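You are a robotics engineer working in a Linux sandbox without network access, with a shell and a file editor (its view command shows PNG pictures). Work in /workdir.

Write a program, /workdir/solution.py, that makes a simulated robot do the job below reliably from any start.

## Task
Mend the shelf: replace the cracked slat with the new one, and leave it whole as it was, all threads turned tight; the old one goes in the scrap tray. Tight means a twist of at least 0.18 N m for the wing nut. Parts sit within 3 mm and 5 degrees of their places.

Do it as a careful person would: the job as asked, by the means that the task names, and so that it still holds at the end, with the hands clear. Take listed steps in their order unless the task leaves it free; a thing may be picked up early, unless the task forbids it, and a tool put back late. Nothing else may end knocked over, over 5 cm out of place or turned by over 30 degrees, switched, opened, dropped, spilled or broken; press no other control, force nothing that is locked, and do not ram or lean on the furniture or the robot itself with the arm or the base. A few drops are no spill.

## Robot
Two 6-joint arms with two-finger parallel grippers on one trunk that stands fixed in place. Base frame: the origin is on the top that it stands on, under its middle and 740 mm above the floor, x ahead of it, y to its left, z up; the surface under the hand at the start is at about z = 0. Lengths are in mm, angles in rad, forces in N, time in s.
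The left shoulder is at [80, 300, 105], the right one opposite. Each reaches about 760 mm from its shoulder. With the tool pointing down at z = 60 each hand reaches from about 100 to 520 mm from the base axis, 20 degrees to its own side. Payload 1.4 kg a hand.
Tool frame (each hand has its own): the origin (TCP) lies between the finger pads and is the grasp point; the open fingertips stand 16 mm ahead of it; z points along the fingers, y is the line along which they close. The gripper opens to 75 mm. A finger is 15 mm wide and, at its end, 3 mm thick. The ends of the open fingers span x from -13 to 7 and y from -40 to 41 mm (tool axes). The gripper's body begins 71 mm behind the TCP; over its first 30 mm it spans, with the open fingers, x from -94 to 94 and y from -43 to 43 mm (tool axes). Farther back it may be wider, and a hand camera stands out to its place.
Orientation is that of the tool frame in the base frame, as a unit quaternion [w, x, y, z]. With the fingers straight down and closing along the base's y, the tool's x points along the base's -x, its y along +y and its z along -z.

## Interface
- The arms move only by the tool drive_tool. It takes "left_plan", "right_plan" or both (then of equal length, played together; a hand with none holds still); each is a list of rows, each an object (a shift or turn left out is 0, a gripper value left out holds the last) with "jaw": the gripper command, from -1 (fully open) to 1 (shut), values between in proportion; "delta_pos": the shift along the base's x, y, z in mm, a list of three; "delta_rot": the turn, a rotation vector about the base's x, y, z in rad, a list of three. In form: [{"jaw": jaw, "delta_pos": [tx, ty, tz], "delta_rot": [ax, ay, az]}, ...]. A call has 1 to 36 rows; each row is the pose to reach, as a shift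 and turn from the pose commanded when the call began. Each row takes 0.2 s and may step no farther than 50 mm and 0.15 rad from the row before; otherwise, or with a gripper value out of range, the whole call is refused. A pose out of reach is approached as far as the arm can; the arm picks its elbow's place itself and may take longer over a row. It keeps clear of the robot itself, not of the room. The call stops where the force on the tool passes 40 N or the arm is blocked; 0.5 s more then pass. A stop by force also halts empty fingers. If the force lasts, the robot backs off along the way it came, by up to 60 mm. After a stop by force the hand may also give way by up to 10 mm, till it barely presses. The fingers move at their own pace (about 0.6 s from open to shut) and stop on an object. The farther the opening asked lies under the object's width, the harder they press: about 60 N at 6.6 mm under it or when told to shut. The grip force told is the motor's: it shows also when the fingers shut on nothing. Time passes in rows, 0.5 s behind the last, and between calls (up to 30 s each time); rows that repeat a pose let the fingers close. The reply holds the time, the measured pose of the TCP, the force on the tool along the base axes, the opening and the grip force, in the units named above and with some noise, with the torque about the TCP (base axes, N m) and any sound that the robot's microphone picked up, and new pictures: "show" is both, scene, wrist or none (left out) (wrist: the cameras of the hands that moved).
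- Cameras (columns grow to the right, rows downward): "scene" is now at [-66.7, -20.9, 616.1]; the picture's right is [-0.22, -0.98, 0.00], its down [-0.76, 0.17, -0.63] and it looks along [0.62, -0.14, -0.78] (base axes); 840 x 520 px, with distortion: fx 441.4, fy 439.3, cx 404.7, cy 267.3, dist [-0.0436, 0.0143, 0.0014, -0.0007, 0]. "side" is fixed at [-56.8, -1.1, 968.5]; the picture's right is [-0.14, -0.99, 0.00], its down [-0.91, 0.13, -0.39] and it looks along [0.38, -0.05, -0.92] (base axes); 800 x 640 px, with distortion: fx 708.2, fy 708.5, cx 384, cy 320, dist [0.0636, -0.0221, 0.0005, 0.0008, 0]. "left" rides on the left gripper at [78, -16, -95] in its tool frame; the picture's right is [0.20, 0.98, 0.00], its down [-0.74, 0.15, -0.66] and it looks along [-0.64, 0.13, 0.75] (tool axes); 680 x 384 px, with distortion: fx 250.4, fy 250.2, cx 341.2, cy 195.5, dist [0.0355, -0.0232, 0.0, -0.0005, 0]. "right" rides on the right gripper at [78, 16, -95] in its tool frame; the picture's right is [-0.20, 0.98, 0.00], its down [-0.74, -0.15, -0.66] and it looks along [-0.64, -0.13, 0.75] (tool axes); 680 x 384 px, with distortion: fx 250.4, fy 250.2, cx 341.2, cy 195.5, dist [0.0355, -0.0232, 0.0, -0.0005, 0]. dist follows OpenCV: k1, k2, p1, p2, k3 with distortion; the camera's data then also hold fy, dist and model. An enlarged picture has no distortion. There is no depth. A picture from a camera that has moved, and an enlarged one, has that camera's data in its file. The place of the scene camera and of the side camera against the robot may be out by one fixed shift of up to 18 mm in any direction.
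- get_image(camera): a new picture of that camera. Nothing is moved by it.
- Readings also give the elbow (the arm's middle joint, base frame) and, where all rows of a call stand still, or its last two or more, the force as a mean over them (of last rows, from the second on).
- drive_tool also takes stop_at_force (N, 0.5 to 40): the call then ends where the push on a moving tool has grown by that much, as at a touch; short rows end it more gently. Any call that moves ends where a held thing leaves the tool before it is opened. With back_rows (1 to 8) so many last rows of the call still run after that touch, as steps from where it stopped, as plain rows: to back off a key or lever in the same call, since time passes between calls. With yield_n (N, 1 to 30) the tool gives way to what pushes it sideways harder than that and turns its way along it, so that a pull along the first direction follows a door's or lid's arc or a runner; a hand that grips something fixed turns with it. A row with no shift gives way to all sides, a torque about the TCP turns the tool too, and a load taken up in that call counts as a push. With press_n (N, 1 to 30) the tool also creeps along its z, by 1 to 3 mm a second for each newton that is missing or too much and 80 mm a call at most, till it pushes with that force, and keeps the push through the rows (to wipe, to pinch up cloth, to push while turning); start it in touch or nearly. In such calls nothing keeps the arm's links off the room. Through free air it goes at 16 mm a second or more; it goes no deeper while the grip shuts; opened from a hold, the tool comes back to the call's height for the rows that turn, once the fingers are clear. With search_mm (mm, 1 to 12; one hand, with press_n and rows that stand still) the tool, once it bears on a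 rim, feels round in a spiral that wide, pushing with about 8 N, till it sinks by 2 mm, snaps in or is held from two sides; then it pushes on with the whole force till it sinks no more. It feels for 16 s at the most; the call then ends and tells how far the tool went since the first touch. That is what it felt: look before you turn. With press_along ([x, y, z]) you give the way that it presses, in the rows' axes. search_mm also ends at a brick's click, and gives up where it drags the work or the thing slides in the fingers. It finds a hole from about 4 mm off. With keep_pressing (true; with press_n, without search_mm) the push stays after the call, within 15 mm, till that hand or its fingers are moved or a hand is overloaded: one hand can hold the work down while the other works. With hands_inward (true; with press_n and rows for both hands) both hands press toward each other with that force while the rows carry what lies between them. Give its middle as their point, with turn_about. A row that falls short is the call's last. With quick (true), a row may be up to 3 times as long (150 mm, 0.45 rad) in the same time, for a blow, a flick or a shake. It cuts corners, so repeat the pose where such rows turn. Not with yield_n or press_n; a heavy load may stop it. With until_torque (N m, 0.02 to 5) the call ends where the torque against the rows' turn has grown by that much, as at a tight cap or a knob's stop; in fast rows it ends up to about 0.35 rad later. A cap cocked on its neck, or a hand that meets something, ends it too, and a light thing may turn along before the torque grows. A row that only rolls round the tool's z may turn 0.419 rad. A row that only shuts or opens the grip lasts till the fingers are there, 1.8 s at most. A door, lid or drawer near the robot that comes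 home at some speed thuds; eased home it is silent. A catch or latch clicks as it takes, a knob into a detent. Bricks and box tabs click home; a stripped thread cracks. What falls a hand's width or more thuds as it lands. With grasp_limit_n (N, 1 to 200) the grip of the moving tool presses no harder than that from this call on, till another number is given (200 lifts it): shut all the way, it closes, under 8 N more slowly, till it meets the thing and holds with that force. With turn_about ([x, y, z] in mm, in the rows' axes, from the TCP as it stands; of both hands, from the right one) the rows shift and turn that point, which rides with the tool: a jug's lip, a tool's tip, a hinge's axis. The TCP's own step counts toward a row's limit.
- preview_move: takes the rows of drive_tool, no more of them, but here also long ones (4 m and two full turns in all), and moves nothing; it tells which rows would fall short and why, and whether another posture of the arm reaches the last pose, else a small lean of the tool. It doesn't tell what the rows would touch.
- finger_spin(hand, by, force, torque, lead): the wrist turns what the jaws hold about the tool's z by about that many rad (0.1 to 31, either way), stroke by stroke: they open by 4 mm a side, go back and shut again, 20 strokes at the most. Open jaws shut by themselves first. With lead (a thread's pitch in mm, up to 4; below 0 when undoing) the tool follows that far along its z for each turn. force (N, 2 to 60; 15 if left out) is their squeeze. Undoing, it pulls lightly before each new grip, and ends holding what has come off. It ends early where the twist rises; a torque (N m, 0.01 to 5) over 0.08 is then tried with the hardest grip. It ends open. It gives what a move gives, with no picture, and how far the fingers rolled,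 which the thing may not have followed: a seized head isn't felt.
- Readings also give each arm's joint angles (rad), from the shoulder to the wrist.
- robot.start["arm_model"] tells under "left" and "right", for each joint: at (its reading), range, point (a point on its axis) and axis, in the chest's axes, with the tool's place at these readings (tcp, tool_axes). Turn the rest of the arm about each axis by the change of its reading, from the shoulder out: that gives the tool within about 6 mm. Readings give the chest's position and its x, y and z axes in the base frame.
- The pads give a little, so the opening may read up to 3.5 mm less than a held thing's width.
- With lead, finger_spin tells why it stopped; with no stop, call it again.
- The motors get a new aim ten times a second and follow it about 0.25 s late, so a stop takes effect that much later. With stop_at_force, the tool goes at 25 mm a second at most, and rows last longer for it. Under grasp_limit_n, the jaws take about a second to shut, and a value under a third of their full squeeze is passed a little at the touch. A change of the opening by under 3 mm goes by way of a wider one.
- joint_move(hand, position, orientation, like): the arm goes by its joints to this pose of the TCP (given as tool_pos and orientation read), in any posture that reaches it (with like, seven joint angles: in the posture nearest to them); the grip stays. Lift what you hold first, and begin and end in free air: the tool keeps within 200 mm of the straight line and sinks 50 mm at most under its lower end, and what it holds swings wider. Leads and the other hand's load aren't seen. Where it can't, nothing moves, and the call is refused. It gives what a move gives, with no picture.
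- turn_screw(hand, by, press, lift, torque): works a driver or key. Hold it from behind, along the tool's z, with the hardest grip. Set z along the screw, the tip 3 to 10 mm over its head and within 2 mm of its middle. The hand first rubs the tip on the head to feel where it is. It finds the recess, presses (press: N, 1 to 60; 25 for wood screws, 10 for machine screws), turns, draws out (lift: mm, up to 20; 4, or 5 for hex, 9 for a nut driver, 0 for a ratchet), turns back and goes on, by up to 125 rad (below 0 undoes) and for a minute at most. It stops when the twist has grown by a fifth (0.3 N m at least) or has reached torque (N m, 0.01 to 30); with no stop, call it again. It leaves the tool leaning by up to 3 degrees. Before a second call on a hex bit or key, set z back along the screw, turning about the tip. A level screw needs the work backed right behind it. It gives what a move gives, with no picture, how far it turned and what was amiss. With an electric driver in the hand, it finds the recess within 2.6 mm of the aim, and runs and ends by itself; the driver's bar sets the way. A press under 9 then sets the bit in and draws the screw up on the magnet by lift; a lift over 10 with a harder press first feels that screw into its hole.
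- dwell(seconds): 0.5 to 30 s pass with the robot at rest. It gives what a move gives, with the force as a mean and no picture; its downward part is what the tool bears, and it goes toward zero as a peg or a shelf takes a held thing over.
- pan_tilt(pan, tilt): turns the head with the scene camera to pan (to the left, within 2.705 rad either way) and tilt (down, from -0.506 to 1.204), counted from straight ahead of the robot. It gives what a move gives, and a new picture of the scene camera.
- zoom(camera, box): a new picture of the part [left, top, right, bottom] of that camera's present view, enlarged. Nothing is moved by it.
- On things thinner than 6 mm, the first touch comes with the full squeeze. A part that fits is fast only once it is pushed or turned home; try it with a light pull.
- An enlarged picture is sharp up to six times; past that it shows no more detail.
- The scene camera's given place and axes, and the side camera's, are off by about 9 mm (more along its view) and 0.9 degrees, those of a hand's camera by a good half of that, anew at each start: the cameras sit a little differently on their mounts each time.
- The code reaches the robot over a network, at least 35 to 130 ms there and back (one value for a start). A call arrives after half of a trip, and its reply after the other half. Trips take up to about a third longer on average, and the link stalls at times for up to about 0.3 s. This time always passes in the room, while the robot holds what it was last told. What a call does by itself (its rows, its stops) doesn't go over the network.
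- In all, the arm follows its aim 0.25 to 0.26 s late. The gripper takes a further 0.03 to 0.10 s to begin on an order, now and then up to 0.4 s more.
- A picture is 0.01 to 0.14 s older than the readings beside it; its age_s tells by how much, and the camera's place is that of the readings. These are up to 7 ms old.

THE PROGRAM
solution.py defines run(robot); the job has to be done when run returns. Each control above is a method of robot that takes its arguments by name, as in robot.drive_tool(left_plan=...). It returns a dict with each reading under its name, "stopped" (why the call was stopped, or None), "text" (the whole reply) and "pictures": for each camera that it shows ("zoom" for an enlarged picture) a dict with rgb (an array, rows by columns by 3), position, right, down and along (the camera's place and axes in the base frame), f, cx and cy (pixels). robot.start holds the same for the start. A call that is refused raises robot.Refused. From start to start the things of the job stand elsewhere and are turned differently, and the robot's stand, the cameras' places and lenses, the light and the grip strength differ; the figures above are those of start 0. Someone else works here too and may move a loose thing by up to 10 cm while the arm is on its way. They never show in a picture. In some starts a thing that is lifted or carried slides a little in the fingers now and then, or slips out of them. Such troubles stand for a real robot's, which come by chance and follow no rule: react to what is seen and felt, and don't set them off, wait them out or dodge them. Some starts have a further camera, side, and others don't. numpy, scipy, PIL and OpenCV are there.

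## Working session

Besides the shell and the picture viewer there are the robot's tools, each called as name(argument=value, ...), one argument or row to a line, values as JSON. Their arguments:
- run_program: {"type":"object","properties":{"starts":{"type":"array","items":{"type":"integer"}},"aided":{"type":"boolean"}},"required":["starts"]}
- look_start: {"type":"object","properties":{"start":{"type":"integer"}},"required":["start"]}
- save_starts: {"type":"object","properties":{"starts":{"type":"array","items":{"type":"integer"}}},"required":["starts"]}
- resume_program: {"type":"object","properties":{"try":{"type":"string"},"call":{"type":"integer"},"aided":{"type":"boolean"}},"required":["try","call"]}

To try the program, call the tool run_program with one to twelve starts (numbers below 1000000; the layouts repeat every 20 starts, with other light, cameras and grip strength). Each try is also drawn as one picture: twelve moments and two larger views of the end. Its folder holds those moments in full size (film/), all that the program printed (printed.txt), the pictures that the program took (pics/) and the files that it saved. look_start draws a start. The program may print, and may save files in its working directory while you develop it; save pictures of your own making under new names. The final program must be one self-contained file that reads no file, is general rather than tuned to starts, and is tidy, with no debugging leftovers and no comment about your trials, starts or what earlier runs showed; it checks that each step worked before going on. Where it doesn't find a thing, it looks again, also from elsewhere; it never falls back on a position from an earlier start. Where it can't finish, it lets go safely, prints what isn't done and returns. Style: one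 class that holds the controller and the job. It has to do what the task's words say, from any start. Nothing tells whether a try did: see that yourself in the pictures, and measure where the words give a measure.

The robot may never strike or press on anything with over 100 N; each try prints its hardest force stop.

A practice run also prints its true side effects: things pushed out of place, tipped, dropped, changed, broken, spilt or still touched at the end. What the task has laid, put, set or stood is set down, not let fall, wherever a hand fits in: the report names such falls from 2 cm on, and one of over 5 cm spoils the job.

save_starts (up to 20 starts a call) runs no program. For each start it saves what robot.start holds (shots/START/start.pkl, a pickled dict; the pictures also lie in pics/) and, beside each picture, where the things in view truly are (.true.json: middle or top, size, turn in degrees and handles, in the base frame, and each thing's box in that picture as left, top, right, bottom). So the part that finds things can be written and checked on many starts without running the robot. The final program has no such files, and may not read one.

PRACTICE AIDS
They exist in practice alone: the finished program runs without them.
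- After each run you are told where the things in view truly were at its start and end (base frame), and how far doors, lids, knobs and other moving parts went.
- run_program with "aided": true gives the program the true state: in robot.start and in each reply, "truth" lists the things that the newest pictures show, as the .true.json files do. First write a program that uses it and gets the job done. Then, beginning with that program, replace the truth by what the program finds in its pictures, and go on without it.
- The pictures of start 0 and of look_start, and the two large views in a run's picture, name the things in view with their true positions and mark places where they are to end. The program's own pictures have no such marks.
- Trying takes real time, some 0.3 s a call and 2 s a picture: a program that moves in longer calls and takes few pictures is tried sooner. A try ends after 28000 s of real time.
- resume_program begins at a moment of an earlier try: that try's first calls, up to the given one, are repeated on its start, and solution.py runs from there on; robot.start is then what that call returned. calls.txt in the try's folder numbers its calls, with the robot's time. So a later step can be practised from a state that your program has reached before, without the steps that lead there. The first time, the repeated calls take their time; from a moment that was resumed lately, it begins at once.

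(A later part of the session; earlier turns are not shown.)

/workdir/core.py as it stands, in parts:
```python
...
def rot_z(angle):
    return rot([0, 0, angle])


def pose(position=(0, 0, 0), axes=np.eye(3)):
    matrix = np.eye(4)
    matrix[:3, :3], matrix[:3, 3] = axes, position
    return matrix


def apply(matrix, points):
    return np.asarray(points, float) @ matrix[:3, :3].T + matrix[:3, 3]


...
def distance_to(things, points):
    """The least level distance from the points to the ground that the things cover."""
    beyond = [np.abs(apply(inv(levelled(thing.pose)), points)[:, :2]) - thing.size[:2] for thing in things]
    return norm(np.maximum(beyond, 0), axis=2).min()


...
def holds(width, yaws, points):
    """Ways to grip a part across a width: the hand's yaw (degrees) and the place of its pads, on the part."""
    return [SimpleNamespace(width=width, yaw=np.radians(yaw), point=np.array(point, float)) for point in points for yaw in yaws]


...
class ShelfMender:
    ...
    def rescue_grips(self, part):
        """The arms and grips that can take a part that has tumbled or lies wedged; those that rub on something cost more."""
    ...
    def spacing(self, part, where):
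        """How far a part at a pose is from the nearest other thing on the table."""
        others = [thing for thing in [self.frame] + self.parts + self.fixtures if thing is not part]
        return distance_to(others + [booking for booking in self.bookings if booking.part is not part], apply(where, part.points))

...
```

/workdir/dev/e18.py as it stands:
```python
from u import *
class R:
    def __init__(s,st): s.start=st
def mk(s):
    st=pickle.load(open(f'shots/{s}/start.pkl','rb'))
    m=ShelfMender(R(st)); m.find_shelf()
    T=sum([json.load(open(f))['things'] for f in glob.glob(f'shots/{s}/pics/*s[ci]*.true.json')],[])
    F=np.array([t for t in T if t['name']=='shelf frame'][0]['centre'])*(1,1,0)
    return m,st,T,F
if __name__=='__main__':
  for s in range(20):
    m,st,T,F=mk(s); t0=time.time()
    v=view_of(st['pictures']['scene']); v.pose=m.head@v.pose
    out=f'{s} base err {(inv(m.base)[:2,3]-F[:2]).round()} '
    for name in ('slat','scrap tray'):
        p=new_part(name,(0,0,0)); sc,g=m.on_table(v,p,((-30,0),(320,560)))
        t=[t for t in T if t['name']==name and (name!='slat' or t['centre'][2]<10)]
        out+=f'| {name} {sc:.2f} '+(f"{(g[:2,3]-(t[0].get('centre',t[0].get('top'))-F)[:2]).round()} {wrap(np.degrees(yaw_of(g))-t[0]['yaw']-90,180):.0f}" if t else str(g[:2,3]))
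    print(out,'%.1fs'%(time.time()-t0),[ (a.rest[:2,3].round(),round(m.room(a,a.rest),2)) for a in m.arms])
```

```bash
cd /workdir && cat > dev/e86.py <<'EOF'
from e18 import *
from multiprocessing import Pool
def one(s):
    m,st,T,F=mk(s); b=m.battens[0]; b.seated=False; rng=np.random.default_rng(s); res=[]; H=b.holds
    while len(res)<25:
        q=m.base@pose((rng.uniform(60,105),rng.uniform(-90,90),0),rot_z(rng.uniform(-.2,.2)))
        if distance_to([m.fixtures[1]],apply(q,b.points))<=0 or m.spacing(b,q)<=0: continue
        b.pose=q; r=[]
        for ys in ((0,-35,35,-80,80),(-112,112),(-125,125)):
            b.holds=holds(28,(90,-90),[(0,y,8) for y in ys]); r.append(next(m.rescue_grips(b),None) is not None)
        res.append([r[0],r[0] or r[1],r[0] or r[2]])
    print(s,np.mean(res,0),flush=True)
Pool(2).map(one,[15,13,6,1],1)
EOF
OMP_NUM_THREADS=1 timeout 570 python3 dev/e86.py
```

```text
15 [0.88 0.88 0.92]
13 [0.96 0.96 1.  ]
6 [1. 1. 1.]
1 [0.92 0.92 0.96]
```

run_program(
  starts=[20,21,22,24,26,29,30,33,35,36,38,143],
  aided=true,
)

```text
start 20: the program ran to its end; ended at 2026 s after 736 calls; force stops 0; side effects: none; picture: runs/022_start20/film.png
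truly, at the start (base frame, mm): slat middle [328.0, 2.0, 26.0], turned -90.0 degrees; slat middle [328.0, -64.0, 26.0], turned -90.0 degrees; slat middle [286.0, -353.0, 6.0], turned 105.0 degrees; slat middle [328.0, -196.0, 26.0], turned -90.0 degrees; holding batten middle [234.0, -97.0, 39.0], turned -90.0 degrees; spacer collar middle [234.0, -97.0, 50.0], turned -90.0 degrees; holding batten middle [422.0, -97.0, 39.0], turned -90.0 degrees; spacer collar middle [422.0, -97.0, 50.0], turned -90.0 degrees; wing nut middle [234.0, -97.0, 64.0], turned -90.0 degrees; wing nut middle [422.0, -97.0, 64.0], turned -90.0 degrees; cracked slat middle [328.0, -130.0, 26.0], turned -90.0 degrees; scrap top [333.0, 283.0, 4.0], turned -90.0 degrees; scrap tray middle [333.0, 283.0, 18.0], turned -90.0 degrees; shelf frame middle [328.0, -97.0, 32.0], turned -90.0 degrees; leaflet middle [585.0, -69.0, 133.0], turned -92.0 degrees
truly, at the end (base frame, mm): slat middle [328.0, 2.0, 26.0], turned -90.0 degrees; slat middle [328.0, -64.0, 26.0], turned -90.0 degrees; slat middle [328.0, -129.0, 26.0], turned 90.0 degrees; slat middle [327.0, -195.0, 26.0], turned -90.0 degrees; holding batten middle [234.0, -96.0, 39.0], turned -90.0 degrees; spacer collar middle [234.0, -96.0, 50.0], turned -90.0 degrees; holding batten middle [422.0, -96.0, 39.0], turned -90.0 degrees; spacer collar middle [422.0, -97.0, 50.0], turned -90.0 degrees; wing nut middle [234.0, -96.0, 64.0], turned 5.0 degrees; wing nut middle [422.0, -97.0, 64.0], turned 9.0 degrees; cracked slat middle [339.0, 290.0, 10.0], turned -90.0 degrees; scrap top [333.0, 283.0, 4.0], turned -90.0 degrees; scrap tray middle [333.0, 283.0, 18.0], turned -90.0 degrees; shelf frame middle [328.0, -96.0, 32.0],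 turned -90.0 degrees; leaflet middle [585.0, -69.0, 133.0], turned -92.0 degrees
Looking again: test drop.
Looking again: the batten slipped out of the fingers.
Looking again: test drop.
The shelf is mended.

start 21: the program ran to its end; ended at 2423 s after 974 calls; force stops 0; side effects: none; picture: runs/022_start21/film.png
truly, at the start (base frame, mm): slat middle [328.0, 102.0, 26.0], turned -90.0 degrees; slat middle [328.0, 36.0, 26.0], turned -90.0 degrees; slat middle [349.0, -345.0, 6.0], turned 162.0 degrees; slat middle [328.0, -96.0, 26.0], turned -90.0 degrees; holding batten middle [234.0, 3.0, 39.0], turned -90.0 degrees; spacer collar middle [234.0, 3.0, 50.0], turned -90.0 degrees; holding batten middle [422.0, 3.0, 39.0], turned -90.0 degrees; spacer collar middle [422.0, 3.0, 50.0], turned -90.0 degrees; wing nut middle [234.0, 3.0, 64.0], turned -90.0 degrees; wing nut middle [422.0, 3.0, 64.0], turned -90.0 degrees; cracked slat middle [328.0, -30.0, 26.0], turned -90.0 degrees; scrap top [333.0, 383.0, 4.0], turned -90.0 degrees; scrap tray middle [333.0, 383.0, 18.0], turned -90.0 degrees; shelf frame middle [328.0, 3.0, 32.0], turned -90.0 degrees; leaflet middle [584.0, -6.0, 133.0], turned -90.0 degrees
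truly, at the end (base frame, mm): slat middle [329.0, 102.0, 26.0], turned -90.0 degrees; slat middle [329.0, 36.0, 26.0], turned -90.0 degrees; slat middle [328.0, -30.0, 26.0], turned 90.0 degrees; slat middle [328.0, -96.0, 26.0], turned -90.0 degrees; holding batten middle [235.0, 3.0, 39.0], turned -90.0 degrees; spacer collar middle [234.0, 3.0, 50.0], turned -91.0 degrees; holding batten middle [423.0, 4.0, 39.0], turned -90.0 degrees; spacer collar middle [423.0, 3.0, 50.0], turned 97.0 degrees; wing nut middle [235.0, 3.0, 64.0], turned -8.0 degrees; wing nut middle [423.0, 3.0, 64.0], turned -142.0 degrees; cracked slat middle [335.0, 381.0, 10.0], turned -90.0 degrees; scrap top [333.0, 383.0, 4.0], turned -90.0 degrees; scrap tray middle [333.0, 383.0, 18.0], turned -90.0 degrees; shelf frame middle [329.0, 3.0, 32.0], turned -90.0 degrees
Looking again: test drop.
Looking again: test drop.
Looking again: the collar is not where it was.
The shelf is mended.

start 22: the program ran to its end; ended at 2292 s after 845 calls; force stops 0; side effects: none; picture: runs/022_start22/film.png
truly, at the start (base frame, mm): slat middle [378.0, -48.0, 26.0], turned -90.0 degrees; slat middle [378.0, -114.0, 26.0], turned -90.0 degrees; slat middle [196.0, -429.0, 6.0], turned 102.0 degrees; slat middle [378.0, -246.0, 26.0], turned -90.0 degrees; holding batten middle [284.0, -147.0, 39.0], turned -90.0 degrees; spacer collar middle [284.0, -147.0, 50.0], turned -90.0 degrees; holding batten middle [472.0, -147.0, 39.0], turned -90.0 degrees; spacer collar middle [472.0, -147.0, 50.0], turned -90.0 degrees; wing nut middle [284.0, -147.0, 64.0], turned -90.0 degrees; wing nut middle [472.0, -147.0, 64.0], turned -90.0 degrees; cracked slat middle [378.0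, -180.0, 26.0], turned -90.0 degrees; scrap top [383.0, 233.0, 4.0], turned -90.0 degrees; scrap tray middle [383.0, 233.0, 18.0], turned -90.0 degrees; shelf frame middle [378.0, -147.0, 32.0], turned -90.0 degrees; leaflet middle [629.0, -156.0, 133.0], turned -95.0 degrees
truly, at the end (base frame, mm): slat middle [378.0, -47.0, 26.0], turned -90.0 degrees; slat middle [378.0, -113.0, 26.0], turned -90.0 degrees; slat middle [378.0, -179.0, 26.0], turned 90.0 degrees; slat middle [378.0, -245.0, 26.0], turned -90.0 degrees; holding batten middle [284.0, -146.0, 39.0], turned -90.0 degrees; spacer collar middle [284.0, -147.0, 50.0], turned -90.0 degrees; holding batten middle [472.0, -146.0, 39.0], turned -90.0 degrees; spacer collar middle [472.0, -146.0, 50.0], turned -91.0 degrees; wing nut middle [283.0, -146.0, 64.0], turned 6.0 degrees; wing nut middle [471.0, -146.0, 64.0], turned -145.0 degrees; cracked slat middle [383.0, 235.0, 10.0], turned -90.0 degrees; scrap top [383.0, 233.0, 4.0], turned -90.0 degrees; scrap tray middle [383.0, 233.0, 18.0], turned -90.0 degrees; shelf frame middle [377.0, -146.0, 32.0], turned -90.0 degrees
Looking again: test drop.
Looking again: test drop.
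The shelf is mended.

start 24: the program ran to its end; ended at 2299 s after 831 calls; force stops 0; side effects: none; picture: runs/022_start24/film.png
truly, at the start (base frame, mm): slat middle [378.0, 252.0, 26.0], turned -90.0 degrees; slat middle [378.0, 186.0, 26.0], turned -90.0 degrees; slat middle [182.0, -104.0, 6.0], turned -126.0 degrees; slat middle [378.0, 54.0, 26.0], turned -90.0 degrees; holding batten middle [284.0, 153.0, 39.0], turned -90.0 degrees; spacer collar middle [284.0, 153.0, 50.0], turned -90.0 degrees; holding batten middle [472.0, 153.0, 39.0], turned -90.0 degrees; spacer collar middle [472.0, 153.0, 50.0], turned -90.0 degrees; wing nut middle [284.0, 153.0, 64.0], turned -90.0 degrees; wing nut middle [472.0, 153.0, 64.0], turned -90.0 degrees; cracked slat middle [378.0, 120.0, 26.0], turned -90.0 degrees; scrap top [383.0, 533.0, 4.0], turned -90.0 degrees; shelf frame middle [378.0, 153.0, 32.0], turned -90.0 degrees; leaflet middle [624.0, 176.0, 133.0], turned -84.0 degrees; scrap tray middle [383.0, 533.0, 18.0], turned -90.0 degrees
truly, at the end (base frame, mm): slat middle [379.0, 253.0, 26.0], turned -90.0 degrees; slat middle [378.0, 187.0, 26.0], turned -90.0 degrees; slat middle [377.0, 120.0, 26.0], turned -90.0 degrees; slat middle [377.0, 55.0, 26.0], turned -90.0 degrees; holding batten middle [284.0, 155.0, 39.0], turned -91.0 degrees; spacer collar middle [285.0, 154.0, 50.0], turned -92.0 degrees; holding batten middle [472.0, 153.0, 39.0], turned -91.0 degrees; spacer collar middle [472.0, 152.0, 50.0], turned -91.0 degrees; wing nut middle [284.0, 154.0, 64.0], turned 125.0 degrees; wing nut middle [472.0, 152.0, 64.0], turned 26.0 degrees; cracked slat middle [385.0, 536.0, 10.0], turned -90.0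 degrees; scrap tray middle [383.0, 533.0, 18.0], turned -90.0 degrees; shelf frame middle [378.0, 153.0, 32.0], turned -91.0 degrees
Looking again: test drop.
Looking again: the slat is not where it was.
Looking again: the slat does not go in.
Looking again: test drop.
The shelf is mended.

start 26: the program ran to its end; ended at 2338 s after 876 calls; force stops 0; side effects: none; picture: runs/022_start26/film.png
truly, at the start (base frame, mm): slat middle [278.0, 52.0, 26.0], turned -90.0 degrees; slat middle [278.0, -14.0, 26.0], turned -90.0 degrees; slat middle [251.0, -335.0, 6.0], turned -54.0 degrees; slat middle [278.0, -146.0, 26.0], turned -90.0 degrees; holding batten middle [184.0, -47.0, 39.0], turned -90.0 degrees; spacer collar middle [184.0, -47.0, 50.0], turned -90.0 degrees; holding batten middle [372.0, -47.0, 39.0], turned -90.0 degrees; spacer collar middle [372.0, -47.0, 50.0], turned -90.0 degrees; wing nut middle [184.0, -47.0, 64.0], turned -90.0 degrees; wing nut middle [372.0, -47.0, 64.0], turned -90.0 degrees; cracked slat middle [278.0, -80.0, 26.0], turned -90.0 degrees; scrap top [283.0, 333.0, 4.0], turned -90.0 degrees; scrap tray middle [283.0, 333.0, 18.0], turned -90.0 degrees; leaflet middle [520.0, -128.0, 133.0], turned -95.0 degrees; shelf frame middle [278.0, -47.0, 32.0], turned -90.0 degrees
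truly, at the end (base frame, mm): slat middle [278.0, 52.0, 26.0], turned -90.0 degrees; slat middle [278.0, -14.0, 26.0], turned -90.0 degrees; slat middle [278.0, -81.0, 26.0], turned -90.0 degrees; slat middle [277.0, -146.0, 26.0], turned -90.0 degrees; holding batten middle [183.0, -47.0, 39.0], turned -90.0 degrees; spacer collar middle [183.0, -47.0, 50.0], turned -90.0 degrees; holding batten middle [372.0, -47.0, 39.0], turned -90.0 degrees; spacer collar middle [371.0, -48.0, 50.0], turned -90.0 degrees; wing nut middle [183.0, -47.0, 64.0], turned 8.0 degrees; wing nut middle [371.0, -47.0, 64.0], turned 8.0 degrees; cracked slat middle [290.0, 327.0, 10.0], turned -90.0 degrees; scrap top [283.0, 333.0, 4.0], turned -90.0 degrees; scrap tray middle [283.0, 333.0, 18.0], turned -90.0 degrees; leaflet middle [520.0, -128.0, 133.0], turned -95.0 degrees; shelf frame middle [277.0, -47.0, 32.0], turned -90.0 degrees
Looking again: the batten slipped out of the fingers.
Looking again: test drop.
The shelf is mended.

start 29: the program ran to its end; ended at 1056 s after 424 calls; force stops 0; side effects: none; picture: runs/022_start29/film.png
truly, at the start (base frame, mm): slat middle [378.0, 52.0, 26.0], turned -90.0 degrees; slat middle [378.0, -14.0, 26.0], turned -90.0 degrees; slat middle [302.0, -313.0, 6.0], turned 45.0 degrees; slat middle [378.0, -146.0, 26.0], turned -90.0 degrees; holding batten middle [284.0, -47.0, 39.0], turned -90.0 degrees; spacer collar middle [284.0, -47.0, 50.0], turned -90.0 degrees; holding batten middle [472.0, -47.0, 39.0], turned -90.0 degrees; spacer collar middle [472.0, -47.0, 50.0], turned -90.0 degrees; wing nut middle [284.0, -47.0, 64.0], turned -90.0 degrees; wing nut middle [472.0, -47.0, 64.0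], turned -90.0 degrees; cracked slat middle [378.0, -80.0, 26.0], turned -90.0 degrees; scrap top [383.0, 333.0, 4.0], turned -90.0 degrees; scrap tray middle [383.0, 333.0, 18.0], turned -90.0 degrees; shelf frame middle [378.0, -47.0, 32.0], turned -90.0 degrees; leaflet middle [633.0, -14.0, 133.0], turned -89.0 degrees
truly, at the end (base frame, mm): slat middle [379.0, 51.0, 26.0], turned -90.0 degrees; slat middle [379.0, -14.0, 26.0], turned -90.0 degrees; slat middle [302.0, -313.0, 6.0], turned 45.0 degrees; slat middle [379.0, -146.0, 26.0], turned -90.0 degrees; holding batten middle [437.0, -391.0, 7.0], turned -151.0 degrees; spacer collar middle [191.0, 151.0, 4.0], turned -94.0 degrees; holding batten middle [526.0, -47.0, 14.0], turned -89.0 degrees; spacer collar middle [293.0, 200.0, 4.0], turned -90.0 degrees; wing nut middle [390.0, -295.0, 11.0], turned -90.0 degrees; wing nut middle [240.0, -373.0, 11.0], turned -90.0 degrees; cracked slat middle [379.0, -80.0, 26.0], turned -90.0 degrees; scrap top [383.0, 333.0, 4.0], turned -90.0 degrees; scrap tray middle [383.0, 333.0, 18.0], turned -90.0 degrees; shelf frame middle [378.0, -48.0, 32.0], turned -90.0 degrees
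Looking again: test drop.
Looking again: test drop.
Stopped: the batten lies where it cannot be gripped.  Not done: taking off the wing nuts, collars and battens; laying the cracked slat in the scrap tray; picking up what fell into the frame; putting in the new slat; putting back the battens and collars; tightening the wing nuts; taking the hands clear.

start 30: the program ran to its end; ended at 2093 s after 805 calls; force stops 0; side effects: none; picture: runs/022_start30/film.png
truly, at the start (base frame, mm): slat middle [278.0, 52.0, 26.0], turned -90.0 degrees; slat middle [278.0, -14.0, 26.0], turned -90.0 degrees; slat middle [411.0, -307.0, 6.0], turned 93.0 degrees; slat middle [278.0, -146.0, 26.0], turned -90.0 degrees; holding batten middle [184.0, -47.0, 39.0], turned -90.0 degrees; spacer collar middle [184.0, -47.0, 50.0], turned -90.0 degrees; holding batten middle [372.0, -47.0, 39.0], turned -90.0 degrees; spacer collar middle [372.0, -47.0, 50.0], turned -90.0 degrees; wing nut middle [184.0, -47.0, 64.0], turned -90.0 degrees; wing nut middle [372.0, -47.0, 64.0], turned -90.0 degrees; cracked slat middle [278.0, -80.0, 26.0], turned -90.0 degrees; scrap top [283.0, 333.0, 4.0], turned -90.0 degrees; scrap tray middle [283.0, 333.0, 18.0], turned -90.0 degrees; shelf frame middle [278.0, -47.0, 32.0], turned -90.0 degrees; leaflet middle [534.0, -16.0, 133.0], turned -87.0 degrees
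truly, at the end (base frame, mm): slat middle [278.0, 52.0, 26.0], turned -90.0 degrees; slat middle [277.0, -14.0, 26.0], turned -90.0 degrees; slat middle [277.0, -80.0, 26.0], turned 90.0 degrees; slat middle [277.0, -146.0, 26.0], turned -90.0 degrees; holding batten middle [184.0, -47.0, 39.0], turned -90.0 degrees; spacer collar middle [183.0, -47.0, 50.0], turned -90.0 degrees; holding batten middle [372.0, -47.0, 39.0], turned -90.0 degrees; spacer collar middle [371.0, -46.0, 50.0], turned -90.0 degrees; wing nut middle [183.0, -47.0, 64.0], turned 76.0 degrees; wing nut middle [371.0, -47.0, 64.0], turned 10.0 degrees; cracked slat middle [283.0, 332.0, 10.0], turned -90.0 degrees; scrap top [283.0, 333.0, 4.0], turned -90.0 degrees; scrap tray middle [283.0, 333.0, 18.0], turned -90.0 degrees; leaflet middle [534.0, -16.0, 133.0], turned -87.0 degrees; shelf frame middle [277.0, -47.0, 32.0], turned -90.0 degrees
Looking again: test drop.
Looking again: test drop.
The shelf is mended.

start 33: the program ran to its end; ended at 2525 s after 969 calls; force stops 0; side effects: none; picture: runs/022_start33/film.png
truly, at the start (base frame, mm): slat middle [378.0, 52.0, 26.0], turned -90.0 degrees; slat middle [378.0, -14.0, 26.0], turned -90.0 degrees; slat middle [260.0, -314.0, 6.0], turned 104.0 degrees; slat middle [378.0, -146.0, 26.0], turned -90.0 degrees; holding batten middle [284.0, -47.0, 39.0], turned -90.0 degrees; spacer collar middle [284.0, -47.0, 50.0], turned -90.0 degrees; holding batten middle [472.0, -47.0, 39.0], turned -90.0 degrees; spacer collar middle [472.0, -47.0, 50.0], turned -90.0 degrees; wing nut middle [284.0, -47.0, 64.0], turned -90.0 degrees; wing nut middle [472.0, -47.0, 64.0], turned -90.0 degrees; cracked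 slat middle [378.0, -80.0, 26.0], turned -90.0 degrees; scrap top [383.0, 333.0, 4.0], turned -90.0 degrees; scrap tray middle [383.0, 333.0, 18.0], turned -90.0 degrees; shelf frame middle [378.0, -47.0, 32.0], turned -90.0 degrees; leaflet middle [629.0, -65.0, 133.0], turned -90.0 degrees
truly, at the end (base frame, mm): slat middle [378.0, 52.0, 26.0], turned -90.0 degrees; slat middle [378.0, -14.0, 26.0], turned -90.0 degrees; slat middle [377.0, -80.0, 26.0], turned 90.0 degrees; slat middle [377.0, -146.0, 26.0], turned -90.0 degrees; holding batten middle [283.0, -47.0, 39.0], turned -91.0 degrees; spacer collar middle [283.0, -47.0, 50.0], turned -92.0 degrees; holding batten middle [471.0, -47.0, 39.0], turned -90.0 degrees; spacer collar middle [471.0, -46.0, 50.0], turned -94.0 degrees; wing nut middle [284.0, -46.0, 64.0], turned -132.0 degrees; wing nut middle [472.0, -47.0, 64.0], turned 39.0 degrees; cracked slat middle [382.0, 333.0, 10.0], turned -90.0 degrees; scrap top [383.0, 333.0, 4.0], turned -90.0 degrees; scrap tray middle [383.0, 333.0, 18.0], turned -90.0 degrees; shelf frame middle [378.0, -47.0, 32.0], turned -90.0 degrees
Looking again: test drop.
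Looking again: test drop.
Looking again: the batten is not where it was.
Looking again: the batten is not where it was.
Looking again: the batten is not where it was.
Looking again: the batten does not go in.
Starting again: the wing nut is not where it was.
The shelf is mended.

start 35: the program ran to its end; ended at 2191 s after 827 calls; force stops 0; side effects: none; picture: runs/022_start35/film.png
truly, at the start (base frame, mm): slat middle [278.0, 52.0, 26.0], turned -90.0 degrees; slat middle [278.0, -14.0, 26.0], turned -90.0 degrees; slat middle [223.0, -317.0, 6.0], turned -114.0 degrees; slat middle [278.0, -146.0, 26.0], turned -90.0 degrees; holding batten middle [184.0, -47.0, 39.0], turned -90.0 degrees; spacer collar middle [184.0, -47.0, 50.0], turned -90.0 degrees; holding batten middle [372.0, -47.0, 39.0], turned -90.0 degrees; spacer collar middle [372.0, -47.0, 50.0], turned -90.0 degrees; wing nut middle [184.0, -47.0, 64.0], turned -90.0 degrees; wing nut middle [372.0, -47.0, 64.0], turned -90.0 degrees; cracked slat middle [278.0, -80.0, 26.0], turned -90.0 degrees; scrap top [283.0, 333.0, 4.0], turned -90.0 degrees; scrap tray middle [283.0, 333.0, 18.0], turned -90.0 degrees; leaflet middle [537.0, -37.0, 133.0], turned -86.0 degrees; shelf frame middle [278.0, -47.0, 32.0], turned -90.0 degrees
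truly, at the end (base frame, mm): slat middle [278.0, 52.0, 26.0], turned -90.0 degrees; slat middle [278.0, -14.0, 26.0], turned -90.0 degrees; slat middle [278.0, -80.0, 26.0], turned -90.0 degrees; slat middle [277.0, -146.0, 26.0], turned -90.0 degrees; holding batten middle [184.0, -48.0, 39.0], turned -90.0 degrees; spacer collar middle [184.0, -48.0, 50.0], turned -90.0 degrees; holding batten middle [372.0, -47.0, 39.0], turned -90.0 degrees; spacer collar middle [371.0, -46.0, 50.0], turned -90.0 degrees; wing nut middle [183.0, -47.0, 64.0], turned 7.0 degrees; wing nut middle [371.0, -47.0, 64.0], turned 52.0 degrees; cracked slat middle [283.0, 336.0, 10.0], turned -90.0 degrees; scrap top [283.0, 333.0, 4.0], turned -90.0 degrees; scrap tray middle [283.0, 333.0, 18.0], turned -90.0 degrees; shelf frame middle [277.0, -47.0, 32.0], turned -90.0 degrees; leaflet middle [538.0, -37.0, 133.0], turned -86.0 degrees
Looking again: test drop.
Looking again: test drop.
Looking again: the fingers missed the batten.
Looking again: the batten is not where it was.
The shelf is mended.

start 36: the program ran to its end; ended at 2503 s after 1047 calls; force stops 0; side effects: none; picture: runs/022_start36/film.png
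truly, at the start (base frame, mm): slat middle [378.0, 52.0, 26.0], turned -90.0 degrees; slat middle [378.0, -14.0, 26.0], turned -90.0 degrees; slat middle [424.0, -301.0, 6.0], turned 94.0 degrees; slat middle [378.0, -146.0, 26.0], turned -90.0 degrees; holding batten middle [284.0, -47.0, 39.0], turned -90.0 degrees; spacer collar middle [284.0, -47.0, 50.0], turned -90.0 degrees; holding batten middle [472.0, -47.0, 39.0], turned -90.0 degrees; spacer collar middle [472.0, -47.0, 50.0], turned -90.0 degrees; wing nut middle [284.0, -47.0, 64.0], turned -90.0 degrees; wing nut middle [472.0, -47.0, 64.0], turned -90.0 degrees; cracked slat middle [378.0, -80.0, 26.0], turned -90.0 degrees; scrap top [383.0, 333.0, 4.0], turned -90.0 degrees; scrap tray middle [383.0, 333.0, 18.0], turned -90.0 degrees; shelf frame middle [378.0, -47.0, 32.0], turned -90.0 degrees; leaflet middle [631.0, 32.0, 133.0], turned -86.0 degrees
truly, at the end (base frame, mm): slat middle [378.0, 53.0, 26.0], turned -90.0 degrees; slat middle [378.0, -14.0, 26.0], turned -90.0 degrees; slat middle [378.0, -79.0, 26.0], turned 90.0 degrees; slat middle [378.0, -145.0, 26.0], turned -90.0 degrees; holding batten middle [283.0, -46.0, 39.0], turned -90.0 degrees; spacer collar middle [283.0, -46.0, 50.0], turned -92.0 degrees; holding batten middle [472.0, -46.0, 39.0], turned -90.0 degrees; spacer collar middle [471.0, -46.0, 50.0], turned -73.0 degrees; wing nut middle [283.0, -46.0, 64.0], turned -92.0 degrees; wing nut middle [471.0, -46.0, 64.0], turned -14.0 degrees; cracked slat middle [381.0, 332.0, 10.0], turned -90.0 degrees; scrap top [383.0, 333.0, 4.0], turned -90.0 degrees; scrap tray middle [383.0, 333.0, 18.0], turned -90.0 degrees; shelf frame middle [377.0, -46.0, 32.0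], turned -90.0 degrees; leaflet middle [631.0, 32.0, 133.0], turned -86.0 degrees
Looking again: test drop.
Looking again: test drop.
Looking again: the slat slipped out of the fingers.
Starting again: the wing nut is not where it was.
Looking again: the fingers missed the wing nut.
The shelf is mended.

start 38: the program ran to its end; ended at 2723 s after 1108 calls; force stops 0; side effects: none; picture: runs/022_start38/film.png
truly, at the start (base frame, mm): slat middle [378.0, 102.0, 26.0], turned -90.0 degrees; slat middle [378.0, 36.0, 26.0], turned -90.0 degrees; slat middle [259.0, -246.0, 6.0], turned 58.0 degrees; slat middle [378.0, -96.0, 26.0], turned -90.0 degrees; holding batten middle [284.0, 3.0, 39.0], turned -90.0 degrees; spacer collar middle [284.0, 3.0, 50.0], turned -90.0 degrees; holding batten middle [472.0, 3.0, 39.0], turned -90.0 degrees; spacer collar middle [472.0, 3.0, 50.0], turned -90.0 degrees; wing nut middle [284.0, 3.0, 64.0], turned -90.0 degrees; wing nut middle [472.0, 3.0, 64.0], turned -90.0 degrees; cracked slat middle [378.0, -30.0, 26.0], turned -90.0 degrees; scrap top [383.0, 383.0, 4.0], turned -90.0 degrees; scrap tray middle [383.0, 383.0, 18.0], turned -90.0 degrees; leaflet middle [626.0, -84.0, 133.0], turned -88.0 degrees; shelf frame middle [378.0, 3.0, 32.0], turned -90.0 degrees
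truly, at the end (base frame, mm): slat middle [377.0, 102.0, 26.0], turned -90.0 degrees; slat middle [377.0, 36.0, 26.0], turned -90.0 degrees; slat middle [377.0, -30.0, 26.0], turned 90.0 degrees; slat middle [377.0, -96.0, 26.0], turned -90.0 degrees; holding batten middle [283.0, 3.0, 39.0], turned -90.0 degrees; spacer collar middle [283.0, 3.0, 50.0], turned -90.0 degrees; holding batten middle [471.0, 3.0, 39.0], turned -90.0 degrees; spacer collar middle [471.0, 4.0, 50.0], turned -168.0 degrees; wing nut middle [283.0, 3.0, 64.0], turned 134.0 degrees; wing nut middle [471.0, 3.0, 64.0], turned -15.0 degrees; cracked slat middle [381.0, 381.0, 10.0], turned -90.0 degrees; scrap top [383.0, 383.0, 4.0], turned -90.0 degrees; scrap tray middle [383.0, 383.0, 18.0], turned -90.0 degrees; shelf frame middle [377.0, 3.0, 32.0], turned -90.0 degrees; leaflet middle [645.0, -84.0, 133.0], turned -88.0 degrees
Looking again: test drop.
Looking again: test drop.
Looking again: the batten is not where it was.
Looking again: the batten is not where it was.
Looking again: the batten sticks.
Looking again: the right arm is blocked.
While freeing the hand: the right arm is blocked.
While freeing the hand: the right arm is blocked.
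Looking again: the batten does not go down.
Looking again: the slat slipped out of the fingers.
The shelf is mended.

start 143: the program ran to its end; ended at 1081 s after 423 calls; force stops 0; side effects: none; picture: runs/022_start143/film.png
truly, at the start (base frame, mm): slat middle [378.0, 52.0, 26.0], turned -90.0 degrees; slat middle [378.0, -14.0, 26.0], turned -90.0 degrees; slat middle [384.0, -401.0, 6.0], turned 37.0 degrees; slat middle [378.0, -146.0, 26.0], turned -90.0 degrees; holding batten middle [284.0, -47.0, 39.0], turned -90.0 degrees; spacer collar middle [284.0, -47.0, 50.0], turned -90.0 degrees; holding batten middle [472.0, -47.0, 39.0], turned -90.0 degrees; spacer collar middle [472.0, -47.0, 50.0], turned -90.0 degrees; wing nut middle [284.0, -47.0, 64.0], turned -90.0 degrees; wing nut middle [472.0, -47.0, 64.0], turned -90.0 degrees; cracked slat middle [378.0, -80.0, 26.0], turned -90.0 degrees; scrap top [383.0, 333.0, 4.0], turned -90.0 degrees; scrap tray middle [383.0, 333.0, 18.0], turned -90.0 degrees; shelf frame middle [378.0, -47.0, 32.0], turned -90.0 degrees; leaflet middle [624.0, -71.0, 133.0], turned -87.0 degrees
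truly, at the end (base frame, mm): 
Looking again: test drop.
Looking again: test drop.
Looking again: the batten is not where it was.
Stopped: the batten lies where it cannot be gripped.  Not done: taking off the wing nuts, collars and battens; laying the cracked slat in the scrap tray; picking up what fell into the frame; putting in the new slat; putting back the battens and collars; tightening the wing nuts; taking the hands clear.
```

```bash
cd /workdir && cp dev/final_v019.py solution.py && ls && ls dev | head -150 && wc -l src/* && cat dev/build.sh && cat dev/L
```

```text
__pycache__
core.py
dev
pics
runs
shots
solution.py
src
start0
L
T006.npy
T007.npy
build.sh
dbg.py
dry.py
e1.py
e10.py
e11.py
e12.py
e13.py
e14.py
e15.py
e16.py
e17.py
e18.py
e19.py
e2.py
e20.py
e21.py
e22.py
e23.py
e24.py
e25.py
e26.py
e3.py
e30.py
e31.py
e31.txt
e32.py
e33.py
e34.py
e4.py
e40.py
e41.py
e42.py
e43.py
e44.py
e45.py
e5.py
e50.py
e51.py
e52.py
e53.py
e54.py
e55.py
e56.py
e57.py
e58.py
e6.py
e60.py
e61.py
e62.py
e63.py
e64.py
e65.py
e7.py
e70.py
e71.py
e72.py
e73.py
e74.py
e75.py
e8.py
e80.py
e81.py
e82.py
e83.py
e84.py
e85.py
e86.py
e9.py
ed.py
empty.py
final_v019.py
jig.py
m0.png
m1.png
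m2.png
m3.png
marg.py
mont.py
o1.txt
o2.txt
old_search.py
p1.py
p12.py
p13.py
p14.py
p15.py
p2.py
p21.py
p22.py
poses.pkl
poses0.pkl
shares.py
show.py
src_v007
src_v008
src_v009
src_v011
src_v012
src_v013
src_v014
src_v015
src_v016
src_v017
src_v019
src_v020
t.png
t1.png
tile.py
tr.py
u.py
v0.py
x1.py
x2.py
x_back.py
x_bat.py
x_drop.py
x_full.py
x_long.py
x_prev.py
  506 src/a_geom.py
  310 src/b_ctrl.py
  270 src/c_look.py
  403 src/d_handle.py
  146 src/e_nut.py
  159 src/f_job.py
 1794 total
#!/bin/bash
# build.sh [debug-file]: concatenates src into core.py (final) and solution.py (with debug tail if given)
cd /workdir; cat src/[a-z]_*.py > core.py; cat core.py "$@" > solution.py; python3 -m py_compile solution.py
#!/bin/bash
# L run from to : log lines by call number
awk -v a=$2 -v b=$3 '$1>=a && $1<=b' /workdir/runs/$1/log.txt | grep -v 'look v.*True' | cut -c1-175; echo
```

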